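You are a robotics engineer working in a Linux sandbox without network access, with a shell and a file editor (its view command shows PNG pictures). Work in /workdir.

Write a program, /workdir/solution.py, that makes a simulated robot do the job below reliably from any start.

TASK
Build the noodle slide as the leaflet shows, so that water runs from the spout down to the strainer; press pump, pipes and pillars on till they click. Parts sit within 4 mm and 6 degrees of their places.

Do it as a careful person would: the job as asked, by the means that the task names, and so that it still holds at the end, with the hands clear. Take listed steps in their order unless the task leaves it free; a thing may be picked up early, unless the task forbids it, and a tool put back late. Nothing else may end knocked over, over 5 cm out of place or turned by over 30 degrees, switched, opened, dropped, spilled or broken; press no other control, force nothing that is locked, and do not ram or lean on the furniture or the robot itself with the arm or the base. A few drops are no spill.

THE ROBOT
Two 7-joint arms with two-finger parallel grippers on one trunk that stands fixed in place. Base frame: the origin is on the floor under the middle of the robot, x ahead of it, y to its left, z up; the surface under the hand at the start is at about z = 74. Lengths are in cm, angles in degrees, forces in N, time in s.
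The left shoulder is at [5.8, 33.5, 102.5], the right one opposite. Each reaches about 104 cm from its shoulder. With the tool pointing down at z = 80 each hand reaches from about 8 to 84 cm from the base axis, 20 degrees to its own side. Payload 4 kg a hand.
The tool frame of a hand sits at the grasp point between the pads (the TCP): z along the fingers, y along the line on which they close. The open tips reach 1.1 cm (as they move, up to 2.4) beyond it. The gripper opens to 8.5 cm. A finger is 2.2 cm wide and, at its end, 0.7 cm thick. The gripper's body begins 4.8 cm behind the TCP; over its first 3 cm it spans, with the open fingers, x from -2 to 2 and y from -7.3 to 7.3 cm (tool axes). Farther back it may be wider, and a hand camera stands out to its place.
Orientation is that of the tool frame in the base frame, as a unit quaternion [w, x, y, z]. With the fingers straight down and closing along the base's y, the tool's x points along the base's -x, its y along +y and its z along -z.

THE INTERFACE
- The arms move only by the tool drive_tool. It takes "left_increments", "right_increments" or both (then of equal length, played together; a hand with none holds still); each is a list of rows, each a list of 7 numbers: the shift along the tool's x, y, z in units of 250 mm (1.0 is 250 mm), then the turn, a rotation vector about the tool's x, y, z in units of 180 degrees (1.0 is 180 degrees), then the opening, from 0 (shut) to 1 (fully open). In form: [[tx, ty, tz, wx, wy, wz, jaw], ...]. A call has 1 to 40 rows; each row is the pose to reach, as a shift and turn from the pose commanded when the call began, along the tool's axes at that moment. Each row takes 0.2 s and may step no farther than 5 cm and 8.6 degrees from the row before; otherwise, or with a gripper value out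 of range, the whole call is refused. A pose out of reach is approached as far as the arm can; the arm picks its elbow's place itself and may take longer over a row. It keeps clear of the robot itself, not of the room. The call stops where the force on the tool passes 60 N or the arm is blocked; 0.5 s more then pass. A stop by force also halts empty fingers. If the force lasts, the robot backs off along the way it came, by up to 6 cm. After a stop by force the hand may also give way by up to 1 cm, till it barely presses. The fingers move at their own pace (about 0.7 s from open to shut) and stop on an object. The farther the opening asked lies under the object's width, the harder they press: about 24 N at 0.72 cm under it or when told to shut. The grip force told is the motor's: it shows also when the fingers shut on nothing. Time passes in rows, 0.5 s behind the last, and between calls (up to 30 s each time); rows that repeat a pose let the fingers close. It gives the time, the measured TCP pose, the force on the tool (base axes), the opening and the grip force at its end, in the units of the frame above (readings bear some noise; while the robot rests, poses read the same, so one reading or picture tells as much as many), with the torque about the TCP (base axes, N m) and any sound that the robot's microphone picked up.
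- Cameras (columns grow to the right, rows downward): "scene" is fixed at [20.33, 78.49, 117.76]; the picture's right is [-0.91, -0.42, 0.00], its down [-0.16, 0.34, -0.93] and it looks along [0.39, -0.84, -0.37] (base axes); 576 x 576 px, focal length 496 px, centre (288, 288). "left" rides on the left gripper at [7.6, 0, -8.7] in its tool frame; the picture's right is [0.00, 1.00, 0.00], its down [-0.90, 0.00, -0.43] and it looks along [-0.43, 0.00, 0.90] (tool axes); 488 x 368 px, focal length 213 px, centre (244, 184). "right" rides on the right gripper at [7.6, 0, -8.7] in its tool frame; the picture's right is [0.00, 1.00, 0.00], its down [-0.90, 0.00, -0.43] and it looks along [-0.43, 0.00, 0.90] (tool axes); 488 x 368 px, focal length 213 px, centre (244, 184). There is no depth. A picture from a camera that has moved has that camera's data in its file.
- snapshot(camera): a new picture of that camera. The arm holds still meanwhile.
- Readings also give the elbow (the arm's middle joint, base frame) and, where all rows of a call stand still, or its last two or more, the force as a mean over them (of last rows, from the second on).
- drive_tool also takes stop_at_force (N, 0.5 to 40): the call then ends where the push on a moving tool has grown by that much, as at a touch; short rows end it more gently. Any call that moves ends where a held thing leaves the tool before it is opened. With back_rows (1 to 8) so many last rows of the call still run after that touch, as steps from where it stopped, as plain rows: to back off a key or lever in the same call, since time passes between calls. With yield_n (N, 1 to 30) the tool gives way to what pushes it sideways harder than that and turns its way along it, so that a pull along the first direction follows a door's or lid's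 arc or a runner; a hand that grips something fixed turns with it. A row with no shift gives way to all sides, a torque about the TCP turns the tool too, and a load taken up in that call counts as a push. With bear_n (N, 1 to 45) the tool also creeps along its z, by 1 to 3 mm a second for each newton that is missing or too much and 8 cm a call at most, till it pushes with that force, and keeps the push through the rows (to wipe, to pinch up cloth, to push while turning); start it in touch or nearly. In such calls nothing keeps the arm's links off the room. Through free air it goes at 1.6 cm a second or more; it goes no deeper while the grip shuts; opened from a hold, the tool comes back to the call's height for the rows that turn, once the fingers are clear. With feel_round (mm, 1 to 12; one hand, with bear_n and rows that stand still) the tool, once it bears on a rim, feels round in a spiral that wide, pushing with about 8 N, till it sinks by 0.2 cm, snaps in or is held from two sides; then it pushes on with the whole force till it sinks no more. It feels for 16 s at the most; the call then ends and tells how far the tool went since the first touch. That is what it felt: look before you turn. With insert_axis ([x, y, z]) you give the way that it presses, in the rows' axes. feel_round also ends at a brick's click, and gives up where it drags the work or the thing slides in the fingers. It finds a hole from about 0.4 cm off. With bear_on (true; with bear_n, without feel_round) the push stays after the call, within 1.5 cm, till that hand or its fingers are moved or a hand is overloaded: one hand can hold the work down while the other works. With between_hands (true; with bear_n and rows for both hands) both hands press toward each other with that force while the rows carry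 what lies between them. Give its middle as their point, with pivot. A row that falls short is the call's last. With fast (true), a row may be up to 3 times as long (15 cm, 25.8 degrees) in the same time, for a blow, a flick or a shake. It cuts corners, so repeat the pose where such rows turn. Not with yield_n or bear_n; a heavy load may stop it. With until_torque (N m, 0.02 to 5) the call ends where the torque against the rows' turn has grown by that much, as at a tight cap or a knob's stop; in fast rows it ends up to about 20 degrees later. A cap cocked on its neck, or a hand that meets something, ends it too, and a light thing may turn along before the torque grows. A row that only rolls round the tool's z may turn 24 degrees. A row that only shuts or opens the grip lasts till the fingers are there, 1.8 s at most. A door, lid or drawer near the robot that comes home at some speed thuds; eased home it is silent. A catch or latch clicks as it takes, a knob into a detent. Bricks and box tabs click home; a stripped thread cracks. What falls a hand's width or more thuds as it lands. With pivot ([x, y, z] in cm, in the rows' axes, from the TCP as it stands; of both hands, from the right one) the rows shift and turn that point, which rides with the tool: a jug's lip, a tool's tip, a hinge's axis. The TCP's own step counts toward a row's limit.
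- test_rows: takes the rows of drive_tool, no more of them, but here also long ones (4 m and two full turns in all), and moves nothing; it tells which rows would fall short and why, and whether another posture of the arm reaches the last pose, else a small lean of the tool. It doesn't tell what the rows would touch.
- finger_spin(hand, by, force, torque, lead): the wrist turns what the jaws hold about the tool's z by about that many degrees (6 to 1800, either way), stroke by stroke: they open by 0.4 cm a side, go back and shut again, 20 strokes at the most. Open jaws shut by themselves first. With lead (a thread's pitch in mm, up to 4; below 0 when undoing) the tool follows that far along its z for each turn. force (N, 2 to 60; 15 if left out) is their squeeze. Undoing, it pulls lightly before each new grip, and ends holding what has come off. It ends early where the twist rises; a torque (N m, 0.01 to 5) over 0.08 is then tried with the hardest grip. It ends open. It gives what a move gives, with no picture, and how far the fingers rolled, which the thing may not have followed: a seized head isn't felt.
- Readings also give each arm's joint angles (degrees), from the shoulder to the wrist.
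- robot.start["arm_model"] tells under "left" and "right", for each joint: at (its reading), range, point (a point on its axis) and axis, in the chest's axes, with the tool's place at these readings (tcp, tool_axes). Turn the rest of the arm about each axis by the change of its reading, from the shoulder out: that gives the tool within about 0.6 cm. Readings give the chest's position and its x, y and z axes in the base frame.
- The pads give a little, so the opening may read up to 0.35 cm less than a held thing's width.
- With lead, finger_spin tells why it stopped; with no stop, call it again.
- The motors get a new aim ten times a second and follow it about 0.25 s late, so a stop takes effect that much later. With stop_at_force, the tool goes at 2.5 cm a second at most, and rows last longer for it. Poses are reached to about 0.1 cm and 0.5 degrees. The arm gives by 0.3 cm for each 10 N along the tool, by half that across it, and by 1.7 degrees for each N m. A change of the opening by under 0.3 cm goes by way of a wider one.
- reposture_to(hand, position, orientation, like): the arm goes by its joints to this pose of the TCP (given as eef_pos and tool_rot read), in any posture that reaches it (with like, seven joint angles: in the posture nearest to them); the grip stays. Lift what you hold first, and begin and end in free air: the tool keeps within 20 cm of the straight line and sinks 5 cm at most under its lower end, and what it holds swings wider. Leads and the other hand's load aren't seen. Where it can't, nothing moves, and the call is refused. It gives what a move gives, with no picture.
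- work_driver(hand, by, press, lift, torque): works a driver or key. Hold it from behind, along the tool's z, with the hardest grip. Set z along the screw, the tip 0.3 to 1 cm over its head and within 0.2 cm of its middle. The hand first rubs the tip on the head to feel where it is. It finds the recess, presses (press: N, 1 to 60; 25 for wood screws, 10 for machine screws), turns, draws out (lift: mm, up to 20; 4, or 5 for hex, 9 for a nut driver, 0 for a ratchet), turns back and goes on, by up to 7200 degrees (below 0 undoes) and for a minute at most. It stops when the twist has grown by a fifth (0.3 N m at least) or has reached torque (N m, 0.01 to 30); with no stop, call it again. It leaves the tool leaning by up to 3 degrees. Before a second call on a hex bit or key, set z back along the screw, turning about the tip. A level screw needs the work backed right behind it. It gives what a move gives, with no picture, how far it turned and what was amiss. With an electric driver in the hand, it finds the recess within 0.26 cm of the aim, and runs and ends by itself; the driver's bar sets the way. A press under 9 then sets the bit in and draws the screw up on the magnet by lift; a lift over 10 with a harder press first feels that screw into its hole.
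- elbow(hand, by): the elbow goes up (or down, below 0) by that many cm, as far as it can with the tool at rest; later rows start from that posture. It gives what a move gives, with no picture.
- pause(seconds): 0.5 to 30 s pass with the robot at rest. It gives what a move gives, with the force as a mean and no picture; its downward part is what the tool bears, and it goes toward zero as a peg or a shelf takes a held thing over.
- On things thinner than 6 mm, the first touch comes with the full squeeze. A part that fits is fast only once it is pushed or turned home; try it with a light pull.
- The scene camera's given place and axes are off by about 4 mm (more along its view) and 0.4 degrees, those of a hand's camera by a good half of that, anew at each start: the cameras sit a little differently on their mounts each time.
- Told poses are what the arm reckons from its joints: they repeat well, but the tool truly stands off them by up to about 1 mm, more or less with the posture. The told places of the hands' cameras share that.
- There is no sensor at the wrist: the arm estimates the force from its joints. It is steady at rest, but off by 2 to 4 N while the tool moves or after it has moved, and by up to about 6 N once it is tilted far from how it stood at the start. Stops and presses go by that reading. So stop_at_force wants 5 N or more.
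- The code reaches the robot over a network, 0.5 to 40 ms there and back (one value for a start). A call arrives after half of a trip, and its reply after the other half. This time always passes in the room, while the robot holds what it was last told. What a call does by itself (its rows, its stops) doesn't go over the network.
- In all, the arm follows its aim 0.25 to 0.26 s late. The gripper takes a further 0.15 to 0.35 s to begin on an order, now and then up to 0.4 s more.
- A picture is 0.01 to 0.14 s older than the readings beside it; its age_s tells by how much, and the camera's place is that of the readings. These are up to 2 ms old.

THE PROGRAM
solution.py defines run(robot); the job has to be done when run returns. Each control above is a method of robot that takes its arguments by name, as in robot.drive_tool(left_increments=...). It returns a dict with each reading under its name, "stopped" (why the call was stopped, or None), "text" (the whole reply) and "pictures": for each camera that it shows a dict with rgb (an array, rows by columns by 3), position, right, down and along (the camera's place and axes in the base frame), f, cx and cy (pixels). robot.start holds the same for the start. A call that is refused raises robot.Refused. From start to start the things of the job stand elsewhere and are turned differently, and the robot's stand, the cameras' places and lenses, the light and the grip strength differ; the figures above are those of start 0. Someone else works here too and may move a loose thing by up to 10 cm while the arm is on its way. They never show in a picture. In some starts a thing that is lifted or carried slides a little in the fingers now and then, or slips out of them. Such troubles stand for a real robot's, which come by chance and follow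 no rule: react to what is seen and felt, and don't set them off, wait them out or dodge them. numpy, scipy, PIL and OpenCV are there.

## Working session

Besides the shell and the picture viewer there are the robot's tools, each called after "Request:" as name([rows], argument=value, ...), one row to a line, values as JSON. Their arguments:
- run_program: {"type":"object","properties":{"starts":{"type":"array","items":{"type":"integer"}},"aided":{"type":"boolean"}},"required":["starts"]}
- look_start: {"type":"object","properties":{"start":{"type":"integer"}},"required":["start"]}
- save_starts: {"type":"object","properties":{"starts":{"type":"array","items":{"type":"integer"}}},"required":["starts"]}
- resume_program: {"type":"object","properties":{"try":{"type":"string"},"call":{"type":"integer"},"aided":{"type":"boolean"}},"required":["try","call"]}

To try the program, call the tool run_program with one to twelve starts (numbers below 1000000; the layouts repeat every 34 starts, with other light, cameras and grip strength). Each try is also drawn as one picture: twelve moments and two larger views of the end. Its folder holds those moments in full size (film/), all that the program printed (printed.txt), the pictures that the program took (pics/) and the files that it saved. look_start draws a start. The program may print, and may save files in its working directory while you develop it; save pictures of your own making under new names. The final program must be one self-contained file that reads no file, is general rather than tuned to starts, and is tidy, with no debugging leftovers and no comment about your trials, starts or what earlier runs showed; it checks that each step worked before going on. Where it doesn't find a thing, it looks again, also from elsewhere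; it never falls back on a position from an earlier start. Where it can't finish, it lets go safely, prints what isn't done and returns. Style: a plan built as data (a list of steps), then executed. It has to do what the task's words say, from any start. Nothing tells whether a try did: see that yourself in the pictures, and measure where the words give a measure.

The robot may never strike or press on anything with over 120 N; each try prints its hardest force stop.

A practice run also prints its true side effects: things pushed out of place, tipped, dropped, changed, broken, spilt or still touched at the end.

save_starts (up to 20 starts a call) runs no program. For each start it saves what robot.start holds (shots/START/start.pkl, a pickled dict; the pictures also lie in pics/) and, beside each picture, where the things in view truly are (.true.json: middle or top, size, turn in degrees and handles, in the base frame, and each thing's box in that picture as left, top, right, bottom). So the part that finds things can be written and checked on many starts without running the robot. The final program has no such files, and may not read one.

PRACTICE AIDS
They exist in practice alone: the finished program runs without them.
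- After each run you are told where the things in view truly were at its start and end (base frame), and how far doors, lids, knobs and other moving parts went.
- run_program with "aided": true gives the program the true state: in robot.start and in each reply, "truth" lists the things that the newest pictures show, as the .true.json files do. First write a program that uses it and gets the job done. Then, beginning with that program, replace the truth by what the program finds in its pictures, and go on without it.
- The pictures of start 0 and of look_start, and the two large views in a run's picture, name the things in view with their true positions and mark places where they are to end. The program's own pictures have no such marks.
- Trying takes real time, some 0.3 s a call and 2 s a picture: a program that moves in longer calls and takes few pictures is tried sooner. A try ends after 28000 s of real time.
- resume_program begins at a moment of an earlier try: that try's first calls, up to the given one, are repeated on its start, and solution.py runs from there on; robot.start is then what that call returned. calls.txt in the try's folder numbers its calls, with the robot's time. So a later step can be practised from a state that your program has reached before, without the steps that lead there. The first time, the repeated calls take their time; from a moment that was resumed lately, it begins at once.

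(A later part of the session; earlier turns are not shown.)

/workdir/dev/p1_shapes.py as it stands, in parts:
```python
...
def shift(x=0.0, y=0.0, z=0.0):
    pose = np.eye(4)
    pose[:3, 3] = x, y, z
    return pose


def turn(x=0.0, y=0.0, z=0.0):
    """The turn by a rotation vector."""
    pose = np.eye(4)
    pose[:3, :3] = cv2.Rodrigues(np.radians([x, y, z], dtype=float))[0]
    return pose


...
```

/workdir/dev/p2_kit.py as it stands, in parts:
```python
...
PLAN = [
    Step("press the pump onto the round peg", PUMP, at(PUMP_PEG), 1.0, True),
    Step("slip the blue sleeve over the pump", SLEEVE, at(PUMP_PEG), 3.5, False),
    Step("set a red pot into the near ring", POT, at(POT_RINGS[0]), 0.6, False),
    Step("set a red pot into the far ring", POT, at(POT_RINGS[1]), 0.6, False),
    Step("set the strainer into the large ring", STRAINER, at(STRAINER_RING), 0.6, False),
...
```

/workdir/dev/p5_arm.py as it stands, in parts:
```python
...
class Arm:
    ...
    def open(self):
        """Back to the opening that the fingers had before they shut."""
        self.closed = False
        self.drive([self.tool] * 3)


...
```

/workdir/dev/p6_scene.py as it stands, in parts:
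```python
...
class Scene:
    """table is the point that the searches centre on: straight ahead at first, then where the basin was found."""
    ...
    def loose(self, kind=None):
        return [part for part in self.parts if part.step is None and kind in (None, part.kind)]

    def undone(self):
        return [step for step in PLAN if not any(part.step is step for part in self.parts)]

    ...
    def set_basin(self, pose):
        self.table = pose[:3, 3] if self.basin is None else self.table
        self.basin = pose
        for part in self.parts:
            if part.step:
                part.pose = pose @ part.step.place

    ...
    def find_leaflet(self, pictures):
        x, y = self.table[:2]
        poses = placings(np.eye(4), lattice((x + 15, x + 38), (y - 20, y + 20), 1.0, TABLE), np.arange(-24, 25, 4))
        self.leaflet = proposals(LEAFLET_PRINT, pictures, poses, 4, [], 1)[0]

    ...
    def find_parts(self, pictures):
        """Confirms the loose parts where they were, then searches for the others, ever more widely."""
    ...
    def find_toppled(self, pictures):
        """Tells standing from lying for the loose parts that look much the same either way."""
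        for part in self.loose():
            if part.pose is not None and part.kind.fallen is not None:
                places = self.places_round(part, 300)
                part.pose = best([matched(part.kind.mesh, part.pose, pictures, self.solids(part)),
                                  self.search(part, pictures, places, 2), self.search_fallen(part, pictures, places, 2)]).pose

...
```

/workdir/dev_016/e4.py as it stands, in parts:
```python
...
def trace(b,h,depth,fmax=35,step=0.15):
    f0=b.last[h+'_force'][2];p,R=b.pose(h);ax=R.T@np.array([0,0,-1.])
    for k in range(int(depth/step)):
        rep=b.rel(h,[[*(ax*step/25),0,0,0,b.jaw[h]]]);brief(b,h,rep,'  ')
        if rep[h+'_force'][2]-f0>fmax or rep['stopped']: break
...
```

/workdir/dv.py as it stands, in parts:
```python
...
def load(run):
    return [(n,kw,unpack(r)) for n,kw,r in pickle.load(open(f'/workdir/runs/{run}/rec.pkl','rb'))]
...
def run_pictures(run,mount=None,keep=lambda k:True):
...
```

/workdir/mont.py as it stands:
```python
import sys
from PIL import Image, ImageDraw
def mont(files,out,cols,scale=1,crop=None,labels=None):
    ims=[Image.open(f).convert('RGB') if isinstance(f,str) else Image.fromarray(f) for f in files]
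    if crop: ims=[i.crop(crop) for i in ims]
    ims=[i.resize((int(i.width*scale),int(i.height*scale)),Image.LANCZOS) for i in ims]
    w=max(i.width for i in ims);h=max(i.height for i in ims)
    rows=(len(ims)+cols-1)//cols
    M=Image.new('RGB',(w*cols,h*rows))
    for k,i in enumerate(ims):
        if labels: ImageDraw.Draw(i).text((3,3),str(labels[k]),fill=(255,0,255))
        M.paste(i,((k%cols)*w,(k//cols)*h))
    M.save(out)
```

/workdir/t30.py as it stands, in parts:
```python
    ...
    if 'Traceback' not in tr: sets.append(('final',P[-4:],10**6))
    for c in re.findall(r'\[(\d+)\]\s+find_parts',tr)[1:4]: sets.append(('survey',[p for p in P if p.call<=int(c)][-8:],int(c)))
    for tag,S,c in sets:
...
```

```bash
cd /workdir && cat dev/p3*.py dev/p4*.py
```

```text
# ---------------------------------------------------------------- the hand's shape

CAMERA = shift(7.57, 0, -8.69) @ turn(y=-25.52) @ turn(z=90)
FULLY_OPEN = 8.5


def finger_tip(opening):
    """How far the finger tips reach beyond the TCP."""
    return np.sqrt(5.715 ** 2 - (opening / 2 - 0.6) ** 2) - 3.3


def finger_boxes(opening):
    """Both fingers as boxes (low corner, high corner) in the tool frame."""
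    half, tip = opening / 2, finger_tip(opening)
    finger = [((-1.1, half, tip - 3.8), (1.1, half + 0.75, tip)),
              ((-1.15, half + 0.7, tip - 3.8), (1.15, half + 1.3, tip - 0.6)),
              ((-1.6, half + 0.3, tip - 5.6), (1.6, half + 2.0, tip - 3.8)),
              ((-1.0, half + 1.0, tip - 6.0), (1.0, half + 3.4, tip - 4.2)),
              ((-2.0, min(half, 2.0) + 0.1, -9.5), (2.0, half + 1.0, tip - 5.6)),
              ((-1.0, 2.0, -9.5), (1.0, 7.3, tip - 6.0))]
    mirrored = [((low[0], -high[1], low[2]), (high[0], -low[1], high[2])) for low, high in finger]
    return np.array(finger + mirrored + [((-2.0, -4.3, -9.5), (2.0, 4.3, -4.8))])


def hand_boxes(opening):
    """The fingers, the wrist and the cameras on it."""
    return np.concatenate([finger_boxes(opening), [((-5.6, -2.0, -11.8), (-3.0, 2.0, -8.0)),
                                                   ((-3.9, -3.9, -36.0), (3.9, 3.9, -9.4)),
                                                   ((3.5, -1.6, -12.5), (10.0, 1.6, -8.2)),
                                                   ((3.5, -4.6, -19.0), (8.0, 4.6, -12.8))]])


# ---------------------------------------------------------------- pictures

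WOOD_TINT = np.array([1.0, 0.92, 0.73])
ANY = (-9, -8, 400, 401)

# Hue, saturation and value of each colour, each as: none, full, full, none.
SHADES = {
    DARK: (ANY, (-1, 0, 0.5, 0.8), (-1, 0, 0.35, 0.6)),
    WHITE: (ANY, (-1, 0, 0.13, 0.25), (0.35, 0.55, 2, 3)),
    RED: ((-30, -15, 14, 24), (0.25, 0.45, 2, 3), (0.04, 0.1, 2, 3)),
    YELLOW: ((30, 37, 57, 64), (0.42, 0.62, 2, 3), (0.15, 0.3, 2, 3)),
    BLUE: ((195, 208, 235, 255), (0.15, 0.35, 2, 3), (0.12, 0.25, 2, 3)),
    CYAN: ((172, 186, 208, 218), (0.2, 0.4, 2, 3), (0.12, 0.25, 2, 3)),
    GREEN: ((62, 78, 130, 155), (0.15, 0.35, 2, 3), (0.04, 0.1, 2, 3)),
    LIME: ((50, 60, 85, 105), (0.06, 0.16, 0.7, 0.9), (0.15, 0.3, 2, 3)),
    BROWN: ((12, 22, 34, 40), (0.35, 0.5, 2, 3), (0.08, 0.16, 2, 3)),
    TAN: ((30, 36, 50, 58), (0.28, 0.42, 0.7, 0.85), (0.15, 0.3, 2, 3)),
    PALE: ((28, 35, 58, 68), (0.05, 0.15, 0.6, 0.75), (0.3, 0.45, 2, 3)),
}


class Picture:
    """A hand camera's picture. mount is the camera's error of place; it is shared and refined later."""

    def __init__(self, shot, opening, mount, gains=None):
        self.rgb = np.asarray(shot["rgb"], np.float32)
        self.height, self.width = self.rgb.shape[:2]
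        self.focal, self.centre = shot["f"], np.array([shot["cx"], shot["cy"]]) - 0.5
        self.told = np.eye(4)
        self.told[:3] = np.transpose([shot[key] for key in ("right", "down", "along", "position")])
        self.told[:3, :3] = Rotation.from_matrix(self.told[:3, :3]).as_matrix()
        self.tool, self.mount = self.told @ inverse(CAMERA), mount
        fingers = [list(itertools.product(*zip(*box))) for box in finger_boxes(opening)]
        self.free = 1 - self.covered(apply(self.tool, fingers))
        self.free[[0, 1, -2, -1]] = self.free[:, [0, 1, -2, -1]] = 0
        self.gains = self.table_gains() if gains is None else gains

        balanced = cv2.GaussianBlur(self.rgb, (0, 0), 0.6) * self.gains
        red, green, blue = cv2.split(balanced)
        self.tones = cv2.merge([(red + green + blue) / 3, 1.3 * (red - green), (red + green) / 2 - blue])
        hue, saturation, value = cv2.split(cv2.cvtColor(balanced / 255, cv2.COLOR_RGB2HSV))
        channels = wrapped(hue - 120) + 120, saturation, value
        shades = [np.prod([np.interp(c, band, (0, 1, 1, 0)) for c, band in zip(channels, SHADES[colour])], 0)
                  for colour in sorted(SHADES)]
        slopes = np.sum(np.square(np.gradient(self.tones, axis=(0, 1))), (0, 3))
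        self.shades = np.float32(shades + [cv2.GaussianBlur(slopes / (slopes + 6 ** 2), (0, 0), 1.5)])
        ground = cv2.morphologyEx(self.tones[..., 0], cv2.MORPH_OPEN, np.ones((19, 19), np.uint8))
        self.shades[PALE] *= np.interp(self.tones[..., 0] / (ground + 1), (1.05, 1.2), (0, 1))
        self.glare = np.float32(np.interp(value, (0.84, 0.95), (0, 0.55)) * (saturation < 0.4))

    @property
    def pose(self):
        return self.told @ twist(self.mount)

    def pixels(self, points):
        """Where points given in the camera's frame show."""
        return points[..., :2] / np.maximum(points[..., 2:], 0.5) * self.focal + self.centre

    def project(self, points):
        return self.pixels(apply(inverse(self.pose), points))

    def covered(self, bodies):
        """The pixels behind convex bodies, each given by its corners."""
        mask = np.zeros((self.height, self.width), np.uint8)
        for corners in bodies:
            cv2.fillConvexPoly(mask, cv2.convexHull(self.project(corners).round().astype(np.int32)), 1)
        return cv2.dilate(mask, np.ones((3, 3), np.uint8))

    def table_gains(self):
        """The white balance that gives the table its known tint."""
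        pixels = self.project(lattice((40, 75), (-50, 40), 1.0, TABLE))
        colours = self.sample(self.rgb, pixels[self.shows(pixels)])
        colours = colours[(colours.min(1) > 90) & (colours.max(1) < 252)]
        gains = WOOD_TINT / np.median([WOOD_TINT, *(colours / colours[:, 1:2])], 0)
        return np.float32(gains / gains[1])

    def sample(self, image, pixels):
        flat = pixels.reshape(-1, 2).astype(np.float32)
        padded = np.resize(flat, (-(-len(flat) // 1024) * 1024, 2)).reshape(-1, 1024, 2)
        values = cv2.remap(image, padded, None, cv2.INTER_LINEAR).reshape(-1, *image.shape[2:])
        return values[:len(flat)].reshape(pixels.shape[:-1] + image.shape[2:])

    def cells(self, pixels):
        """Rows and columns; what lies outside the picture falls on its border."""
        return (np.clip(pixels[..., 1] + 0.5, 0, self.height - 1).astype(int),
                np.clip(pixels[..., 0] + 0.5, 0, self.width - 1).astype(int))

    def shows(self, pixels):
        return self.free[self.cells(pixels)] > 0

    def shade(self, colours, pixels):
        """How well each pixel matches its colour, from 0 to 1."""
        return self.shades[(colours, *self.cells(pixels))]


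def first_hits(rays, corners):
    """For rays from the origin: the multiple of each that first meets a triangle, and which."""
    a, b, c = corners.transpose(1, 0, 2)
    edges = np.stack([np.cross(b, c), np.cross(c, a), np.cross(a, b)]).astype(np.float32)
    shares = rays.astype(np.float32) @ edges.transpose(0, 2, 1)
    within = (shares.min(0) >= 0) | (shares.max(0) <= 0)
    with np.errstate(divide="ignore", invalid="ignore"):
        depths = np.sum(a * edges[0], 1).astype(np.float32) / shares.sum(0)
    depths = np.where(within & (depths > 0), depths, np.inf)
    return depths.min(1), depths.argmin(1)


def unhidden(points, solids):
    """Which points no solid hides; points and the solids' poses are in the camera's frame."""
    seen = points[:, 2] > 2
    ranges = np.linalg.norm(points, axis=1)
    for mesh, view in solids:
        middle = apply(view, mesh.middle)
        near = seen & (np.linalg.norm(np.cross(points, middle), axis=1) < mesh.radius * ranges)
        if near.any():
            depths = first_hits(points[near], apply(view, mesh.corners))[0]
            seen[near] = depths > 1 - 0.15 / ranges[near]
    return seen


def in_view(picture, solids):
    back = inverse(picture.pose)
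    return [(mesh, back @ pose) for mesh, pose in solids]


# ---------------------------------------------------------------- fitting meshes to edges

def outline(picture, mesh, view, others=(), spacing=3.0):
    """Points on the mesh's visible edges, their normals in the picture, and the colours behind and
    before each along its normal (-1 for the background)."""
    eye = inverse(view)[:3, 3]
    facing = np.sum((eye - mesh.corners[:, 0]) * mesh.normals, 1)[mesh.sides] > 0
    drawn = np.flatnonzero((facing[:, 0] != facing[:, 1]) | (mesh.creases & facing.any(1)))
    drawn = drawn[(apply(view, mesh.ends[drawn])[..., 2] > 2).all(1)]
    pixels = picture.pixels(apply(view, mesh.ends[drawn]))
    spans = pixels[:, 1] - pixels[:, 0]
    normals = unit(spans[:, ::-1] * (1, -1))
    colours = np.full((len(drawn), 2), -1)
    for faces, faced in zip(mesh.sides[drawn].T, facing[drawn].T):
        before = np.sum((picture.pixels(apply(view, mesh.corners[faces].mean(1))) - pixels[:, 0]) * normals, 1) > 0
        colours[faced, before[faced].astype(int)] = mesh.colours[faces[faced]]

    marks = np.concatenate([[0], np.cumsum(np.minimum(np.linalg.norm(spans, axis=1), 600))])
    along = np.arange(spacing / 2, marks[-1], spacing)
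    edge = np.searchsorted(marks, along) - 1
    share = ((along - marks[edge]) / np.diff(marks)[edge])[:, None]
    points = mesh.ends[drawn[edge], 0] * (1 - share) + mesh.ends[drawn[edge], 1] * share
    seen = np.flatnonzero(picture.shows(picture.pixels(apply(view, points))))
    seen = seen[unhidden(apply(view, points[seen]), [(mesh, view), *others])]
    return points[seen], normals[edge[seen]], colours[edge[seen]]


def edge_matches(picture, mesh, view, reach, others=()):
    """For points on the mesh's edges: the nearest fitting edge in the picture, and its strength (0 to 1)."""
    points, normals, colours = outline(picture, mesh, view, others)
    if not len(points):
        return points, normals, np.zeros(0), np.zeros(0)
    pixels = picture.pixels(apply(view, points))
    steps = np.arange(-reach - 1.25, reach + 1.3, 0.5)
    lines = pixels[:, None] + steps[:, None] * normals[:, None]
    beside = normals[:, None, ::-1] * (1, -1)
    tones = sum(picture.sample(picture.tones, lines + k * beside) for k in (-1, 0, 1)) / 3
    slopes = np.linalg.norm(tones[:, 3:] - tones[:, :-3], axis=2)
    before, here, after = slopes[:, :-2], slopes[:, 1:-1], slopes[:, 2:]
    places = steps[1:-4] + 0.75
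    spots = pixels[:, None] + places[:, None] * normals[:, None]

    agreement = ((here >= before) & (here > after) & picture.shows(spots)).astype(float)
    for own, way in zip(colours.T, (-2.0, 2.0)):
        shade = picture.shade(np.where(own < 0, colours.max(1), own)[:, None], spots + way * normals[:, None])
        agreement *= np.where(own[:, None] < 0, 1 - 0.6 * shade, 0.4 + 0.6 * shade)
    merit = agreement * here / (here + 40) * np.exp(-0.7 * (places / reach) ** 2)
    pick = np.arange(len(points)), merit.argmax(1)
    offsets = places[pick[1]] + 0.25 * (before[pick] - after[pick]) / np.minimum(before[pick] - 2 * here[pick] + after[pick], -1e-3)
    strength = agreement[pick] * here[pick] ** 2 / (here[pick] ** 2 + 15 ** 2)
    return points, normals, np.sum(pixels * normals, 1) + np.clip(offsets, -reach - 1, reach + 1), strength


def fit(mesh, pictures, views_of, spread, others=(), reaches=(4, 2.5, 1.5)):
    """Finds the numbers x for which the mesh, seen from views_of(x), lies on the pictures' edges.

    spread tells how far from zero each number is expected. Returns x and the share of the
    mesh's edges that the pictures confirm.
    """
    spread = np.asarray(spread, float)
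    x, support = np.zeros(len(spread)), 0.0
    blockers = [in_view(picture, others) for picture in pictures]
    for reach in reaches:
        matches = [edge_matches(picture, mesh, view, reach, blocking)
                   for picture, view, blocking in zip(pictures, views_of(x), blockers)]
        strength = np.concatenate([match[3] for match in matches])
        if len(strength) < 12:
            return x, 0.0

        def misses(x):
            return np.concatenate([np.sum(picture.pixels(apply(view, points)) * normals, 1) - found for picture, view,
                                   (points, normals, found, _) in zip(pictures, views_of(x), matches)])

        miss = misses(x)
        slopes = np.transpose([(misses(x + step) - miss) * 100 for step in np.diag(spread / 100)])
        for scale in (0.6 * reach, 0.4 * reach, 0.3 * reach, 0.3 * reach):
            weighted = slopes.T * strength / (1 + (miss / scale) ** 2) / (4 * scale ** 2)
            step = np.linalg.solve(weighted @ slopes + np.eye(len(x)), -weighted @ miss - x / spread)
            x, miss = x + step * spread, miss + slopes @ step
        support = np.mean(strength * np.exp(-(miss / 1.2) ** 2))
    return x, support


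def fit_with_jumps(mesh, pictures, views_of, spread, jumps, others=()):
    """Like fit, but where it fits clearly better, some of the numbers may have jumped by a few times jumps."""
    x, support = fit(mesh, pictures, views_of, spread, others)
    for _ in range(2):
        trials = []
        for jump, times in itertools.product(np.diag(jumps)[np.nonzero(jumps)], (-2.5, -1, 1, 2.5)):
            more, agreed = fit(mesh, pictures, lambda more: views_of(x + times * jump + more), spread + jump, others)
            trials.append((agreed, x + times * jump + more))
        agreed, jumped = max(trials, key=lambda trial: trial[0])
        if agreed < support + 0.05:
            break
        x, support = jumped, agreed
    return x, support


# ---------------------------------------------------------------- finding meshes by their colours

def slid(pose, x):
    """The pose moved over the table: along x, along y and round the upright."""
    return shift(x[0], x[1]) @ turned_about(pose, pose[:3, 3], (0, 0, x[2]))


def colour_scores(mesh, pictures, maps, poses, count):
    """For each pose: how well the pixels under count points of the mesh match their colours."""
    faces = mesh.cloud_faces[:count]
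    points, normals = np.float32(mesh.cloud[:count]), np.float32(mesh.normals[faces])
    colours = mesh.colours[faces]
    worth = np.float32(np.where(colours == TAN, 0.3, 1.0))
    scores, weights = np.zeros(len(poses)), np.full(len(poses), 0.3)
    for picture, (shades, free) in zip(pictures, maps):
        for first in range(0, len(poses), 4000):
            batch = slice(first, first + 4000)
            views = np.float32(inverse(picture.pose) @ poses[batch])
            turns = views[:, :3, :3].transpose(0, 2, 1)
            eyes = -(turns @ views[:, :3, 3:])[..., 0]
            facing = np.maximum(eyes @ normals.T - np.sum(points * normals, 1), 0) * worth
            cells = picture.cells(picture.pixels(points @ turns + views[:, None, :3, 3]))
            facing *= free[cells] / (facing.sum(1, keepdims=True) + 1e-6)
            scores[batch] += np.sum(facing * shades[(colours, *cells)], 1)
            weights[batch] += facing.sum(1)
    return scores / weights


def contrast_maps(picture, mesh, point, others):
    """The shades less their surroundings' at the mesh's scale, and the pixels that nothing else explains."""
    blur = 1 + 2 * int(2.2 * np.median(mesh.high - mesh.low) * picture.focal
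                       / max(np.linalg.norm(point - picture.pose[:3, 3]), 10) / 2)
    taken = picture.covered([apply(pose, other.vertices) for other, pose in others
                             if other.radius < 12 and apply(inverse(picture.pose) @ pose, other.vertices)[:, 2].min() > 1])
    shades = picture.shades.copy()
    for colour in np.unique(mesh.colours):
        shades[colour] -= 0.9 * cv2.blur(shades[colour] * (1 - taken), (blur, blur))
    return shades, np.float32(picture.free * (1 - taken))


def proposals(mesh, pictures, poses, yaw_pitch, others, count):
    """The best distinct poses by colour, refined between the places and yaws that were given."""
    maps = [contrast_maps(picture, mesh, poses[:, :3, 3].mean(0), others) for picture in pictures]
    poses = poses[np.argsort(-colour_scores(mesh, pictures, maps, poses, 60))[:800]]
    poses = poses[np.argsort(-colour_scores(mesh, pictures, maps, poses, 300))]
    random = np.random.default_rng(0)
    found = []
    while len(poses) and len(found) < count:
        best = poses[0]
        poses = poses[np.linalg.norm((poses - best)[:, :3] @ (*mesh.middle, 1), axis=1) > 2.5]
        for size in (0.6, 0.3, 0.15):
            near = np.array([best] + [slid(best, x * (1, 1, yaw_pitch)) for x in random.normal(0, size, (50, 3))])
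            best = near[colour_scores(mesh, pictures, maps, near, 300).argmax()]
        found.append(best)
    return found


def cover(mesh, pose, pictures, others):
    """How well the mesh's visible surface has its colours, and how many whole views of it that rests on."""
    points, faces = mesh.cloud[:400], mesh.cloud_faces[:400]
    colours = mesh.colours[faces]
    matched, shown, views = np.zeros(len(SHADES)), np.zeros(len(SHADES)), 0.0
    for picture in pictures:
        view = inverse(picture.pose) @ pose
        seen = apply(view, points)
        facing = np.maximum(-np.sum(unit(seen) * (mesh.normals[faces] @ view[:3, :3].T), 1), 0)
        facing[facing > 0] *= unhidden(seen[facing > 0], [(mesh, view)])
        weights = facing / (facing.sum() + 1e-6) * picture.shows(picture.pixels(seen))
        weights[weights > 0] *= unhidden(seen[weights > 0], in_view(picture, others))
        washed_out = picture.glare[picture.cells(picture.pixels(seen))] * np.isin(colours, (TAN, LIME))
        matched += np.bincount(colours, weights * np.maximum(picture.shade(colours, picture.pixels(seen)), washed_out), len(SHADES))
        shown += np.bincount(colours, weights, len(SHADES))
        views += weights.sum()
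    worth = np.sqrt(shown) * (np.arange(len(SHADES)) != DARK) + 1e-9
    return np.exp(np.average(np.log(0.05 + 0.95 * matched / (shown + 1e-9)), weights=worth)), views


def placings(rest, places, yaws):
    """The pose rest, turned by each yaw, at each place."""
    poses = np.tile([turn(z=yaw) @ rest for yaw in yaws], (len(places), 1, 1, 1))
    poses[..., :3, 3] += places[:, None]
    return poses.reshape(-1, 4, 4)
```

```bash
cd /workdir && cat dv.py t11.py t31.py chk.py ed.py t18.py t47.py; ls runs | tail -30
```

```text
import pickle,json,glob,sys,time
from mont import *
def lib(*names):
    return ''.join(open(f'/workdir/dev/{n}.py').read() for n in names)
exec(compile(lib('p1_shapes','p2_kit','p3_sight','p4_search','p5_arm','p6_scene','p7_plan'),'lib','exec'))
def tool_of(read,h):
    q=read[h+'_tool_rot'];T=np.eye(4);T[:3,:3]=Rotation.from_quat([q[1],q[2],q[3],q[0]]).as_matrix();T[:3,3]=read[h+'_eef_pos'];return T
def mkpic(l,mount,gains=None):
    return Picture(l['pic'],l['read'][l['cam']+'_grip_width'],mount[l['cam']],gains and gains[l['cam']])
def overlay(pic,solids,scale=3,crop=None,pad=14,free=True):
    im=cv2.resize(np.clip(pic.rgb,0,255).astype(np.uint8),None,fx=scale,fy=scale,interpolation=cv2.INTER_CUBIC)
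    vs=[(m,inverse(pic.pose)@T) for m,T in solids];allp=[]
    for m,v in vs:
        pts,n,_=outline(pic,m,v,(),2.0)
        if not len(pts): continue
        P=apply(v,pts);px=pic.pixels(P)
        ok=unhidden(P,vs)&(pic.shows(px)|(not free));allp.append(px[ok])
        for u in px[ok]: cv2.circle(im,tuple(int(k) for k in (u+.5)*scale*16-8),10,(255,0,255),-1,cv2.LINE_AA,4)
    if free:
        cs,_=cv2.findContours(cv2.resize(pic.free,None,fx=scale,fy=scale,interpolation=cv2.INTER_NEAREST),cv2.RETR_LIST,cv2.CHAIN_APPROX_NONE);cv2.drawContours(im,cs,-1,(0,255,255),1)
    if crop is True and allp and len(allp[0]):
        a=allp[0];lo=np.maximum(a.min(0)-pad,0)*scale;hi=(a.max(0)+pad)*scale
        im=im[int(lo[1]):int(hi[1]),int(lo[0]):int(hi[0])]
    elif crop and crop is not True: im=im[crop[1]*scale:crop[3]*scale,crop[0]*scale:crop[2]*scale]
    return im.copy()
MESH=dict(pump=PUMP,sleeve=SLEEVE,pot=POT,strainer=STRAINER,green=GREEN_PIPE,brown=BROWN_PIPE,red=RED_PILLAR,yellow=YELLOW_PILLAR,blue=BLUE_PILLAR,white=WHITE_PILLAR,chute=CHUTE,spout=SPOUT);KIND=dict(MESH);MESH={k:v.mesh for k,v in KIND.items()}
NAMES={'green chute':'chute','blue filter sleeve':'sleeve','water spout':'spout','noodle strainer':'strainer','red relish pot':'pot','red pillar':'red','yellow pillar':'yellow','blue pillar':'blue','white pillar':'white','little white pump':'pump','long green pipe':'green','short brown pipe':'brown'}
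def truepose(t):
    k=NAMES[t['name']];m=MESH[k]
    return k,shift(t['centre'][0],t['centre'][1],t['foot_top_z'][0])@turn(z=t['yaw'])@shift(-m.middle[0],0,0)
def start_truth(i):
    T={}
    for c in ['scene','right','left']:
        for t in json.load(open(f'/workdir/shots/{i}/pics/000_{c}.true.json'))['things']: T[(t['name'],tuple(t['centre']))]=t
    return [truepose(t) for t in T.values() if t['name'] in NAMES]
def render_labels(pic,solids,step=1):
    lab=np.full((pic.height,pic.width),-1);dep=np.full(lab.shape,np.inf);who=np.full(lab.shape,-1)
    for k,(m,T) in enumerate(solids):
        v=inverse(pic.pose)@T;P=apply(v,m.vertices)
        if (P[:,2]<1).any(): continue
        px=pic.pixels(P);lo=np.maximum(np.floor(px.min(0)),0).astype(int);hi=np.minimum(np.ceil(px.max(0))+1,(pic.width,pic.height)).astype(int)
        if (hi<=lo).any(): continue
        X,Y=np.meshgrid(np.arange(lo[0],hi[0]),np.arange(lo[1],hi[1]));X=X.ravel();Y=Y.ravel();C=apply(v,m.corners)
        front=np.sum(C[:,0]*(m.normals@v[:3,:3].T),1)<0;C=C[front];col=m.colours[front]
        for a in range(0,len(X),8000):
            x,y=X[a:a+8000],Y[a:a+8000]
            d,f=first_hits(np.stack([(x-pic.centre[0])/pic.focal,(y-pic.centre[1])/pic.focal,x*0+1.],1),C)
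            ok=d<dep[y,x];dep[y[ok],x[ok]]=d[ok];lab[y[ok],x[ok]]=col[f[ok]];who[y[ok],x[ok]]=k
    return lab,who

PAL=np.array([(40,40,60),(255,255,255),(255,0,0),(255,255,0),(0,0,255),(0,220,255),(0,160,0),(170,255,120),(130,60,0),(230,150,60),(255,200,255)],float)
def classes(pic):
    k=pic.shades.argmax(0);w=pic.shades.max(0)[...,None]
    return (PAL[k]*w+np.array([128,128,128])*(1-w)).astype(np.uint8)*pic.free[...,None]

def unpack(rep):
    rep=dict(rep)
    if rep.get('pictures'): rep['pictures']={c:{**p,'rgb':cv2.imdecode(np.frombuffer(p['rgb'],np.uint8),1)} for c,p in rep['pictures'].items()}
    return rep
def load(run):
    return [(n,kw,unpack(r)) for n,kw,r in pickle.load(open(f'/workdir/runs/{run}/rec.pkl','rb'))]
def run_mount(run):
    import re,os
    f=f'/workdir/runs/{run}/trace.txt'
    if not os.path.exists(f): return None
    l=[l for l in open(f) if 'calibrate' in l][-1];a=re.findall(r'\[([^\]]*)\]',l)[-2:]
    return {h:np.array(v.split(),float) for h,v in zip(('left','right'),a)}
def run_pictures(run,mount=None,keep=lambda k:True):
    mount=mount or run_mount(run)
    L=load(run);s=L[0][2];mount=mount or {h:np.zeros(6) for h in('left','right')}
    w={h:s[h+'_grip_width'] for h in mount};g={h:Picture(s['pictures'][h],w[h],mount[h]).gains for h in mount};out=[]
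    for k,(n,kw,r) in enumerate(L):
        for h in mount: w[h]=r.get(h+'_grip_width',w[h])
        if n=='snapshot' and keep(k):
            h=kw['camera'];p=Picture(r['pictures'][h],min(w[h],8.5),mount[h],g[h]);p.hand=h;p.w=w[h];p.call=k;p.truth=r.get('truth');out.append(p)
    return out,mount

def fit_on_table(mesh, pose, pictures, others, reaches=(4, 2.5, 1.5), spread=(0.6, 0.6, 10)):
    backs = [inverse(picture.pose) for picture in pictures]
    x, support = fit(mesh, pictures, lambda x: backs @ slid(pose, x), spread, others, reaches)
    return slid(pose, x), support
def truths(P):
    T={}
    for p in P:
        for t in p.truth:
            if t['name'] in NAMES: T[(t['name'],tuple(np.round(t['centre'])))]=(*truepose(t),t)
    return list(T.values())
from dv import *
BAS={0:(56.5,-3),1:(56.5,-8),2:(51.5,2),3:(51.5,2),4:(61.5,-3),5:(56.5,-3),6:(51.5,-8),7:(61.5,-8),8:(56.5,-8),9:(56.5,7),10:(51.5,-3),11:(51.5,7),12:(51.5,-8),13:(51.5,7),14:(56.5,-8),15:(66.5,2),16:(61.5,-3),17:(56.5,7),18:(61.5,-13),19:(51.5,-3)}
def true_scene(i):
    s=pickle.load(open(f'shots/{i}/start.pkl','rb'))
    class R: start=s
    arms=[Arm(R,'left'),Arm(R,'right')];sc=Scene();sc.set_basin(shift(*BAS[i],74))
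    sc.find_leaflet([Picture(s['pictures'][h],8.5,np.zeros(6)) for h in('left','right')])
    for k,T in start_truth(i):
        [p for p in sc.parts if p.kind is KIND[k] and p.pose is None][0].pose=T
    return sc,arms
if __name__=='__main__':
  for i in map(int,sys.argv[1:]):
    sc,arms=true_scene(i);t=time.time();out=[]
    for st in PLAN:
        ps=[p for p in sc.loose(st.kind) if p.pose is not None]
        if not ps: out.append('?');continue
        tr=plan_transfer(sc,arms,ps,sc.basin@st.place);d=''
        for _ in range(3):
            if tr: break
            tr,stn=plan_detour(sc,arms,ps,sc.basin@st.place,0);d+=f'[{tr.part.kind.name} {tr.part.pose[:2,3].round()}->{stn[:2,3].round()} {tr.cost:.0f}]';tr.part.pose=stn
            tr=plan_transfer(sc,arms,ps,sc.basin@st.place)
        if d: out.append(d)
        p=tr.part if tr else ps[0]
        out.append(f'{tr.arm.name[0]}{lean(tr.grip.pose@DOWN):.0f}'+(f'({tr.cost:.0f})' if tr.cost>3 else '') if tr else 'NONE'+str(p.pose[:2,3].round()))
        p.step=st;sc.set_basin(sc.basin)
    print(i,(sc.leaflet-sc.basin)[:2,3].round(),' '.join(out),round(time.time()-t))
from t11 import *
rng=np.random.default_rng(int(sys.argv[1]))
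for i in map(int,sys.argv[2:]):
    sc,arms=true_scene(i);out=[];t=time.time()
    for st in PLAN:
        ps=[p for p in sc.loose(st.kind) if p.pose is not None]
        if not ps: continue
        p=ps[0]
        if st.kind in (GREEN_PIPE,BROWN_PIPE,RED_PILLAR,YELLOW_PILLAR,BLUE_PILLAR):
            pts=sc.points(p);m=p.kind.mesh
            for _ in range(50):
                F=turn(z=rng.uniform(0,360))@p.kind.fallen;F[:2,3]=p.pose[:2,3]+F[:2,2]*1.5;F[2,3]+=74
                if clearance(np.array([(m.low,m.high)]),F,pts)>0.05: break
            p.pose=F;d=p.kind.name[:5]+':'
            for _ in range(5):
                tr=plan_transfer(sc,arms,ps,sc.basin@st.place)
                if tr: break
                try: tr,stn=plan_detour(sc,arms,ps,sc.basin@st.place,0)
                except Setback: d+=f'FAIL{p.pose[:2,3].round()}{p.pose[:2,2].round(1)}';break
                d+=('L' if is_fallen(stn) else 'U' if tr.part is p else 'n')+f'{tr.cost:.0f} ';tr.part.pose=stn
            out.append(d)
        p.step=st;sc.set_basin(sc.basin)
    print(i,'|'.join(out),round(time.time()-t),flush=True)
# verdict from the truth in an aided run: every part against its place in the basin's frame (basin fitted to the four pillars)
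from dv import *
import re
def verdict(run):
    L=pickle.load(open(f'runs/{run}/rec.pkl','rb'));T=[]
    for n,kw,r in L[::-1][:14]:
        for t in r.get('truth') or []:
            if t['name'] in NAMES and not any(u['name']==t['name'] and np.linalg.norm(np.subtract(u['centre'],t['centre']))<1.5 for u in T): T.append(t)
    P=[(truepose(t),t['tilt']) for t in T];pl={k:p for (k,p),_ in P if k in POSTS or k=='pump'};ref={**POSTS,'pump':PUMP_PEG}
    pl={k:p for k,p in pl.items() if abs(p[2,3]-74.6)<.15}
    if len(pl)<3: return 'too few fast parts'
    a=np.array([ref[k] for k in pl]);b=np.array([p[:2,3] for p in pl.values()]);a0,b0=a-a.mean(0),b-b.mean(0)
    B=turn(z=np.degrees(np.arctan2(np.sum(a0[:,0]*b0[:,1]-a0[:,1]*b0[:,0]),np.sum(a0*b0))));B[:3,3]=(*(b.mean(0)-B[:2,:2]@a.mean(0)),74)
    bad=[];wd=wy=0
    for st in PLAN:
        c=[(distance(p,B@st.place),p,tl) for (k,p),tl in P if KIND[k] is st.kind]
        if not c: bad.append('unseen '+st.kind.name);continue
        d,p,tl=min(c,key=lambda v:v[0]);y=abs(wrapped(heading(p)-heading(B@st.place),st.kind.period)) if st.kind.period else 0
        if d>.35 or y>4.5 or tl>3: bad.append(f'{st.kind.name} d{d:.2f} y{y:.0f} t{tl}')
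        else: wd,wy=max(wd,d),max(wy,y)
    return f'{"OK" if not bad else bad} worst {wd:.2f}cm {wy:.1f}deg basin yaw {heading(B):.1f}'
for pat in sys.argv[1:]:
  for d in sorted(glob.glob(f'runs/{pat}*')):
    run=d[5:];tr=open(d+'/trace.txt').read()
    jumps=[m for m in re.findall(r'\[(\d+)\]\s+check_hold -> \(\[([^\]]*)\] ([\d.]+)',tr) if (np.abs(np.array(m[1].split(),float))>(.2,.2,.22,2,2,2)).any() or float(m[2])<.28]
    q=[float(x) for x in re.findall(r'misfit -> \(\(([\d.]+)',tr)]
    print(run,verdict(run),'feels',tr.count('feel_round'),'minq',min(q,default=0))
    for m in jumps: print('     slide',m[0],np.array(m[1].split(),float),m[2])
    for l in tr.split('\n'):
        if re.search(r'!! (attempt|look_again)|TEST DROP|thud|Error|plan_detour|seat -> False|passed its|blocked',l): print('    ',l[:170])
def sub(f,*pairs):
    f='/workdir/dev/'+f+'.py' if '.' not in f else f
    s=open(f).read()
    for a,b in zip(pairs[::2],pairs[1::2]):
        assert a in s,(f,a);s=s.replace(a,b)
    open(f,'w').write(s)
from dv import *
# t18.py run:call,call ... -> montage of program pictures
ims=[];lab=[]
for a in sys.argv[1:]:
    run,cs=a.split(':');L=pickle.load(open(f'runs/{run}/rec.pkl','rb'))
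    for c in map(int,cs.split(',')):
        while L[c][0]!='snapshot': c-=1
        ims.append(unpack(L[c][2])['pictures'][L[c][1]['camera']]['rgb']);lab.append(f'{run} {c}')
mont(ims,'v/a.png',min(3,len(ims)),1.0,labels=lab)
from dv import *
# t47.py run ... : the last survey picture that shows the basin best
ims=[];lab=[]
for a in sys.argv[1:]:
    run,x,y=a.split(':');L=pickle.load(open(f'runs/{run}/rec.pkl','rb'));tgt=np.array([float(x),float(y),76]);c=[]
    for k in range(len(L)-1,len(L)-45,-1):
        if L[k][0]=='snapshot':
            s=L[k][2]['pictures'][L[k][1]['camera']];v=tgt-s['position'];d=v@s['along']
            u=np.array([v@s['right'],v@s['down']])/d*s['f']+(s['cx'],s['cy'])
            if d>0 and 70<u[0]<418 and 50<u[1]<215: c.append((np.linalg.norm(v),k,u))
    for _,k,u in sorted(c,key=lambda t:t[0])[:1]:
        im=unpack(L[k][2])['pictures'][L[k][1]['camera']]['rgb'];u=u.astype(int)
        ims.append(np.ascontiguousarray(im[max(u[1]-75,0):u[1]+75,max(u[0]-85,0):u[0]+85]));lab.append(f'{run} {k}')
mont(ims,'v/a.png',3,2.4,labels=lab)
016_start34
016_start35
016_start9
017_start3
018_start10
019_start10
020_start10
020_start39
021_start36
021_start38
021_start39
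021_start40
021_start41
021_start42
021_start43
021_start45
021_start46
021_start48
021_start52
021_start69
022_start37
022_start44
022_start47
022_start49
022_start50
022_start51
022_start53
022_start70
022_start73
022_start75
```

```bash
cd /workdir && python chk.py 022 2>&1 | cut -c1-190 | awk '!seen[$0]++' | head -120
```

```text
022_start37 too few fast parts feels 1 minq 0.27
     slide 174 [-0.02 -0.03 -0.    0.16 -0.1  -0.1 ] 0.27
     [49]    !! attempt the pump isn't where it was
     [80] TEST DROP pump [46.92  6.39 82.79]
     [81]    !! attempt the pump slipped out of the fingers
     [221]     plan_detour -> (T(1.2 right red pillar <[ 67.98 -24.43  74.  ] yaw40.1 lean0.0> tilt12 o3.5 [ 0.  0. 13.] 180 180) <[ 34.76 -23.97  74.  ] yaw0.0 lean0.0>)  
     [252] TEST DROP white pillar [53.08  9.91 82.98]
     [253]    !! attempt the white pillar slipped out of the fingers
     [274]    !! plan_detour no grip on the white pillar is within reach
     [274]    !! attempt no grip on the white pillar is within reach
     [294]    !! plan_detour no grip on the white pillar is within reach
     [294]    !! attempt no grip on the white pillar is within reach
     [312]    !! plan_detour no grip on the white pillar is within reach
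     [312]    !! attempt no grip on the white pillar is within reach
     [330]    !! plan_detour no grip on the white pillar is within reach
     [330]    !! attempt no grip on the white pillar is within reach
     [350]    !! plan_detour no grip on the white pillar is within reach
     [350]    !! attempt no grip on the white pillar is within reach
     [368]    !! plan_detour no grip on the white pillar is within reach
     [368]    !! attempt no grip on the white pillar is within reach
     [386]    !! plan_detour no grip on the white pillar is within reach
     [386]    !! attempt no grip on the white pillar is within reach
     [406]    !! plan_detour no grip on the white pillar is within reach
     [406]    !! attempt no grip on the white pillar is within reach
     [424]    !! plan_detour no grip on the white pillar is within reach
     [424]    !! attempt no grip on the white pillar is within reach
     [442]    !! plan_detour no grip on the white pillar is within reach
     [442]    !! attempt no grip on the white pillar is within reach
022_start44 OK worst 0.11cm 1.0deg basin yaw 0.0 feels 1 minq 0.17
     slide 167 [ 0.04  0.01 -0.42  0.08 -0.51 -0.07] 0.37
     slide 298 [-0.03 -0.    0.29 -0.12  0.2  -0.06] 0.58
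     slide 318 [-0.06  0.04  0.2  -0.04 -5.04 -0.15] 0.46
     [131]    !! attempt the strainer isn't where it was
     [205]       {} -> [57.61, -4.6, 92.84] F[-2.9, 4.2, 0.0] w0.0 stopped in row 9 (right hand): the held thing left the tool; the comma thud
     [205]    !! attempt the white pillar slipped out of the fingers
     [395]       {} -> [71.23, -32.3, 103.11] F[0.5, 1.1, -0.1] w0.0 stopped in row 4 (right hand): the held thing left the tool; the comma thud
     [395]    !! attempt the brown pipe slipped out of the fingers
     [415]    !! attempt the brown pipe isn't to be seen
     [434]     plan_detour -> (T(8.7 right brown pipe <[ 78.4  -39.46  75.47] yaw-1.5 lean94.5> tilt114 o3.3 [1.88 0.   4.36] 180 180) <[55.41 21.81 75.47] yaw45.0 lean94.5>) 
     [454]     plan_detour -> (T(5.5 left brown pipe <[55.57 21.96 75.47] yaw-134.6 lean94.5> tilt54 o3.3 [1.66 0.   4.81] 0 60) <[58.44 24.85 74.  ] yaw0.0 lean0.0>)  
022_start47 too few fast parts feels 1 minq 0.25
     slide 210 [  0.09   0.03   0.05  -0.   -14.81   0.22] 0.40
     slide 220 [ 0.01 -0.01  0.05  0.03 -3.34 -0.09] 0.39
     [156] TEST DROP green pipe [ 55.34 -32.57  90.65]
     [157]    !! attempt the green pipe slipped out of the fingers
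     [215]     seat -> False gap 0.46 24s
     [216]    !! attempt the right hand fell short of its aim
     [274]       {} -> [58.57, 1.04, 99.44] F[-0.4, -2.9, 1.3] w3.48  thud
     [274] TEST DROP blue pillar [58.57  1.04 99.44]
     [275]    !! attempt the blue pillar slipped out of the fingers
     [296]    !! attempt the blue pillar isn't to be seen
     [314]    !! attempt the blue pillar isn't to be seen
     [333]     plan_detour -> (T(1.5 right yellow pillar <[70.52 -8.83 74.  ] yaw29.7 lean0.0> tilt0 o3.5 [0. 0. 9.] 180 180) <[ 34.67 -19.25  74.  ] yaw0.0 lean0.0>)  
     [351]    !! plan_detour no grip on the blue pillar is within reach
     [351]    !! attempt no grip on the blue pillar is within reach
     [372]    !! plan_detour no grip on the blue pillar is within reach
     [372]    !! attempt no grip on the blue pillar is within reach
     [390]    !! plan_detour no grip on the blue pillar is within reach
     [390]    !! attempt no grip on the blue pillar is within reach
     [409]    !! plan_detour no grip on the blue pillar is within reach
     [409]    !! attempt no grip on the blue pillar is within reach
     [428]    !! plan_detour no grip on the blue pillar is within reach
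     [428]    !! attempt no grip on the blue pillar is within reach
     [446]    !! plan_detour no grip on the blue pillar is within reach
     [446]    !! attempt no grip on the blue pillar is within reach
     [465]    !! plan_detour no grip on the blue pillar is within reach
     [465]    !! attempt no grip on the blue pillar is within reach
     [484]    !! plan_detour no grip on the blue pillar is within reach
     [484]    !! attempt no grip on the blue pillar is within reach
022_start49 too few fast parts feels 0 minq 0.25
     [67]    !! attempt the blue sleeve isn't where it was
     [196]       {} -> [71.13, -3.68, 92.91] F[1.7, 0.8, -0.2] w4.74  thud
     [196] TEST DROP white pillar [71.13 -3.68 92.91]
     [197]    !! attempt the white pillar slipped out of the fingers
     [217]    !! plan_detour no grip on the white pillar is within reach
     [217]    !! attempt no grip on the white pillar is within reach
     [235]    !! plan_detour no grip on the white pillar is within reach
     [235]    !! attempt no grip on the white pillar is within reach
     [253]    !! plan_detour no grip on the white pillar is within reach
     [253]    !! attempt no grip on the white pillar is within reach
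     [271]    !! plan_detour no grip on the white pillar is within reach
     [271]    !! attempt no grip on the white pillar is within reach
     [290]    !! plan_detour no grip on the white pillar is within reach
     [290]    !! attempt no grip on the white pillar is within reach
     [308]    !! plan_detour no grip on the white pillar is within reach
     [308]    !! attempt no grip on the white pillar is within reach
     [326]    !! plan_detour no grip on the white pillar is within reach
     [326]    !! attempt no grip on the white pillar is within reach
     [344]    !! plan_detour no grip on the white pillar is within reach
     [344]    !! attempt no grip on the white pillar is within reach
     [363]    !! plan_detour no grip on the white pillar is within reach
     [363]    !! attempt no grip on the white pillar is within reach
     [382]    !! plan_detour no grip on the white pillar is within reach
     [382]    !! attempt no grip on the white pillar is within reach
     [400]    !! plan_detour no grip on the white pillar is within reach
     [400]    !! attempt no grip on the white pillar is within reach
022_start50 OK worst 0.14cm 0.6deg basin yaw -0.4 feels 1 minq 0.17
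     slide 312 [-0.15  0.01  0.43  0.05 -0.28 -0.42] 0.68
     [153] TEST DROP green pipe [ 67.69 -42.5   87.37]
     [157]    !! attempt the right hand fell short of its aim
     [188]    !! attempt the fingers missed the red pot
     [217]    !! attempt the fingers missed the red pot
     [257]     plan_detour -> (T(7.7 right green pipe <[63.08 -6.88 76.02] yaw-65.8 lean92.8> tilt48 o3.3 [-1.53  0.    4.98] 0 330) <[ 65.69 -29.25  74.  ] yaw0.0 lean0.0>)  
     [277]    !! attempt the green pipe isn't to be seen
     [298]     plan_detour -> (T(7.5 left green pipe <[ 64.98 -28.87  75.42] yaw150.1 lean92.8> tilt48 o3.3 [-1.53  0.    4.98] 0 270) <[ 65.69 -29.25  74.  ] yaw0.0 lean0.0>)
     [349] TEST DROP white pillar [43.09  7.69 84.61]
     [350]    !! attempt the white pillar slipped out of the fingers
     [471]    !! attempt the chute isn't where it was
022_start51 OK worst 0.11cm 1.0deg basin yaw 0.0 feels 1 minq 0.18
     slide 302 [ 0.1   0.    0.76  0.16 -2.21 -0.14] 0.66
     slide 380 [ 0.04 -0.06  0.72 -0.    0.34  0.25] 0.46
     [57] TEST DROP pump [48.33 -5.5  84.97]
     [58]    !! attempt the pump slipped out of the fingers
     [91] TEST DROP pump [51.03  6.51 83.67]
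     [92]    !! attempt the pump slipped out of the fingers
022_start53 too few fast parts feels 0 minq 0.22
     [71]    !! attempt the blue sleeve isn't where it was
     [181] TEST DROP green pipe [46.8   1.16 94.54]
     [182]    !! attempt the green pipe slipped out of the fingers
     [208]    !! attempt the hand touched something on its way to the green pipe
```

```bash
cd /workdir && python t47.py 022_start37:57.5:6 022_start47:58.2:7.2 022_start49:78.2:0.7 022_start70:80:-17
```

```text
(no output)
```

View /workdir/v/a.png

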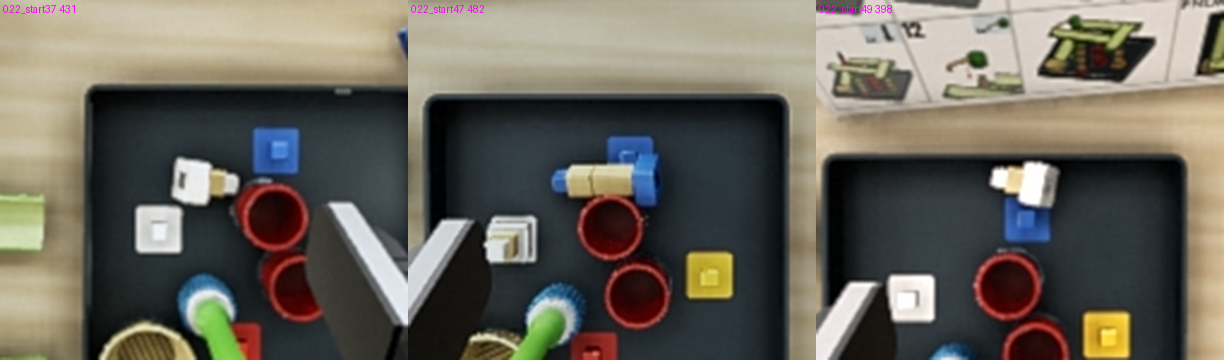

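```bash
cd /workdir && cat > t48.py <<'EOF'
# rebuild the scene at the end of a run from its last survey -> sc_RUN.pkl (poses only)
from dv import *
import re
def rebuild(run):
    tr=open(f'runs/{run}/trace.txt').read()
    L=pickle.load(open(f'runs/{run}/rec.pkl','rb'));snaps=[k for k,l in enumerate(L) if l[0]=='snapshot']
    c=[int(x) for x in re.findall(r'\[(\d+)\]\s+find_parts',tr)][-1];ks=[k for k in snaps if k<=c][-8:]
    P,mount=run_pictures(run,keep=lambda k:k in ks)
    m=re.findall(r'track_basin -> \w+ <\[([^\]]*)\] yaw([-\d.]+)',tr)[-1]
    sc=Scene();sc.set_basin(shift(*np.array(m[0].split(),float))@turn(z=float(m[1])))
    last=re.findall(r'attempt (.*) \d+\n',tr)[-1]
    for st in PLAN:
        if st.text==last: break
        p=sc.loose(st.kind)[0];p.step=st
    sc.set_basin(sc.basin);sc.find_leaflet(P);sc.find_parts(P);sc.find_toppled(P)
    pickle.dump((sc.basin,sc.leaflet,[(p.pose,p.step and PLAN.index(p.step) if False else ([i for i,s in enumerate(PLAN) if s is p.step] or [None])[0]) for p in sc.parts]),open(f'sc_{run}.pkl','wb'))
    return sc
def scene_of(run):
    b,l,ps=pickle.load(open(f'sc_{run}.pkl','rb'));sc=Scene();sc.set_basin(b);sc.leaflet=l
    for p,(pose,i) in zip(sc.parts,ps): p.pose=pose;p.step=None if i is None else PLAN[i]
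    s=pickle.load(open('shots/0/start.pkl','rb'))
    class R: start=s
    return sc,[Arm(R,'left'),Arm(R,'right')]
if __name__=='__main__':
    for run in sys.argv[1:]:
        sc=rebuild(run);st=sc.undone()[0];p=sc.loose(st.kind)[0]
        print(run,st.text,sc.basin[:3,3].round(1),None if p.pose is None else (p.pose[:3,3].round(1),p.pose[:3,2].round(2)))
EOF
python t48.py 022_start37 022_start47 & python t48.py 022_start49 022_start70; wait; grep -n "attempt \|!!\|relocate" runs/022_start53/trace.txt | sed -n 18,40p | cut -c1-170
```

```text
80:[182]    !! seat the green pipe slipped out of the fingers
81:[182]    !! fit_part the green pipe slipped out of the fingers
82:[182]    !! attempt the green pipe slipped out of the fingers
89:[202] attempt  press the green pipe onto the pump 0
91:[206]     relocate ->  green pipe<[47.03  1.39 74.6 ] yaw140.7 lean0.0> 
93:[208]    !! pick the hand touched something on its way to the green pipe
94:[208]    !! fit_part the hand touched something on its way to the green pipe
95:[208]    !! attempt the hand touched something on its way to the green pipe
102:[228] attempt  press the green pipe onto the pump 1
105:[233]     relocate ->  green pipe<[46.95  1.49 74.6 ] yaw139.5 lean0.0> 
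107:[235]    !! pick the hand touched something on its way to the green pipe
108:[235]    !! fit_part the hand touched something on its way to the green pipe
109:[235]    !! attempt the hand touched something on its way to the green pipe
117:[256] attempt  press the green pipe onto the pump 1
119:[260]     relocate ->  green pipe<[45.32 -0.2  74.6 ] yaw-146.1 lean0.0> 
120:[260]    !! pick the green pipe isn't where it was
121:[260]    !! fit_part the green pipe isn't where it was
122:[260]    !! attempt the green pipe isn't where it was
129:[280] attempt  press the green pipe onto the pump 2
131:[283]     relocate ->  green pipe<[45.63  0.49 74.6 ] yaw-139.0 lean0.0> 
132:[283]    !! pick the green pipe isn't where it was
133:[283]    !! fit_part the green pipe isn't where it was
134:[283]    !! attempt the green pipe isn't where it wasTraceback (most recent call last):
  File "/workdir/t48.py", line 26, in <module>
    sc=rebuild(run);st=sc.undone()[0];p=sc.loose(st.kind)[0]
                       ~~~~~~~~~~~^^^
IndexError: list index out of range
Traceback (most recent call last):
  File "/workdir/t48.py", line 26, in <module>
    sc=rebuild(run);st=sc.undone()[0];p=sc.loose(st.kind)[0]
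                       ~~~~~~~~~~~^^^
IndexError: list index out of range
```

```bash
cd /workdir && sed -i "s/last=re.findall(r'attempt (.\*) \\\\d+\\\\n',tr)\[-1\]/last=re.findall(r'\\\\] attempt +(.*) \\\\d+\\\\n',tr)[-1]/" t48.py && grep -n "last=" t48.py; python t48.py 022_start37 022_start47 & python t48.py 022_start49 022_start70; wait
```

```text
11:    last=re.findall(r'\] attempt +(.*) \d+\n',tr)[-1]
022_start49 press the white pillar onto the white peg [66.5  1.9 74. ] (array([77.7, -1.7, 76.6]), array([ 0.18,  0.94, -0.29]))
022_start70 press the red pillar onto the red peg [51.4  2.  74. ] (array([ 75.3, -17.9,  75.7]), array([ 1.  ,  0.09, -0.04]))
022_start37 press the white pillar onto the white peg [51.5  1.5 74. ] (array([57.7,  8.3, 76.6]), array([-0.09, -0.95, -0.29]))
022_start47 press the blue pillar onto the blue peg [51.4  6.8 74. ] None
```

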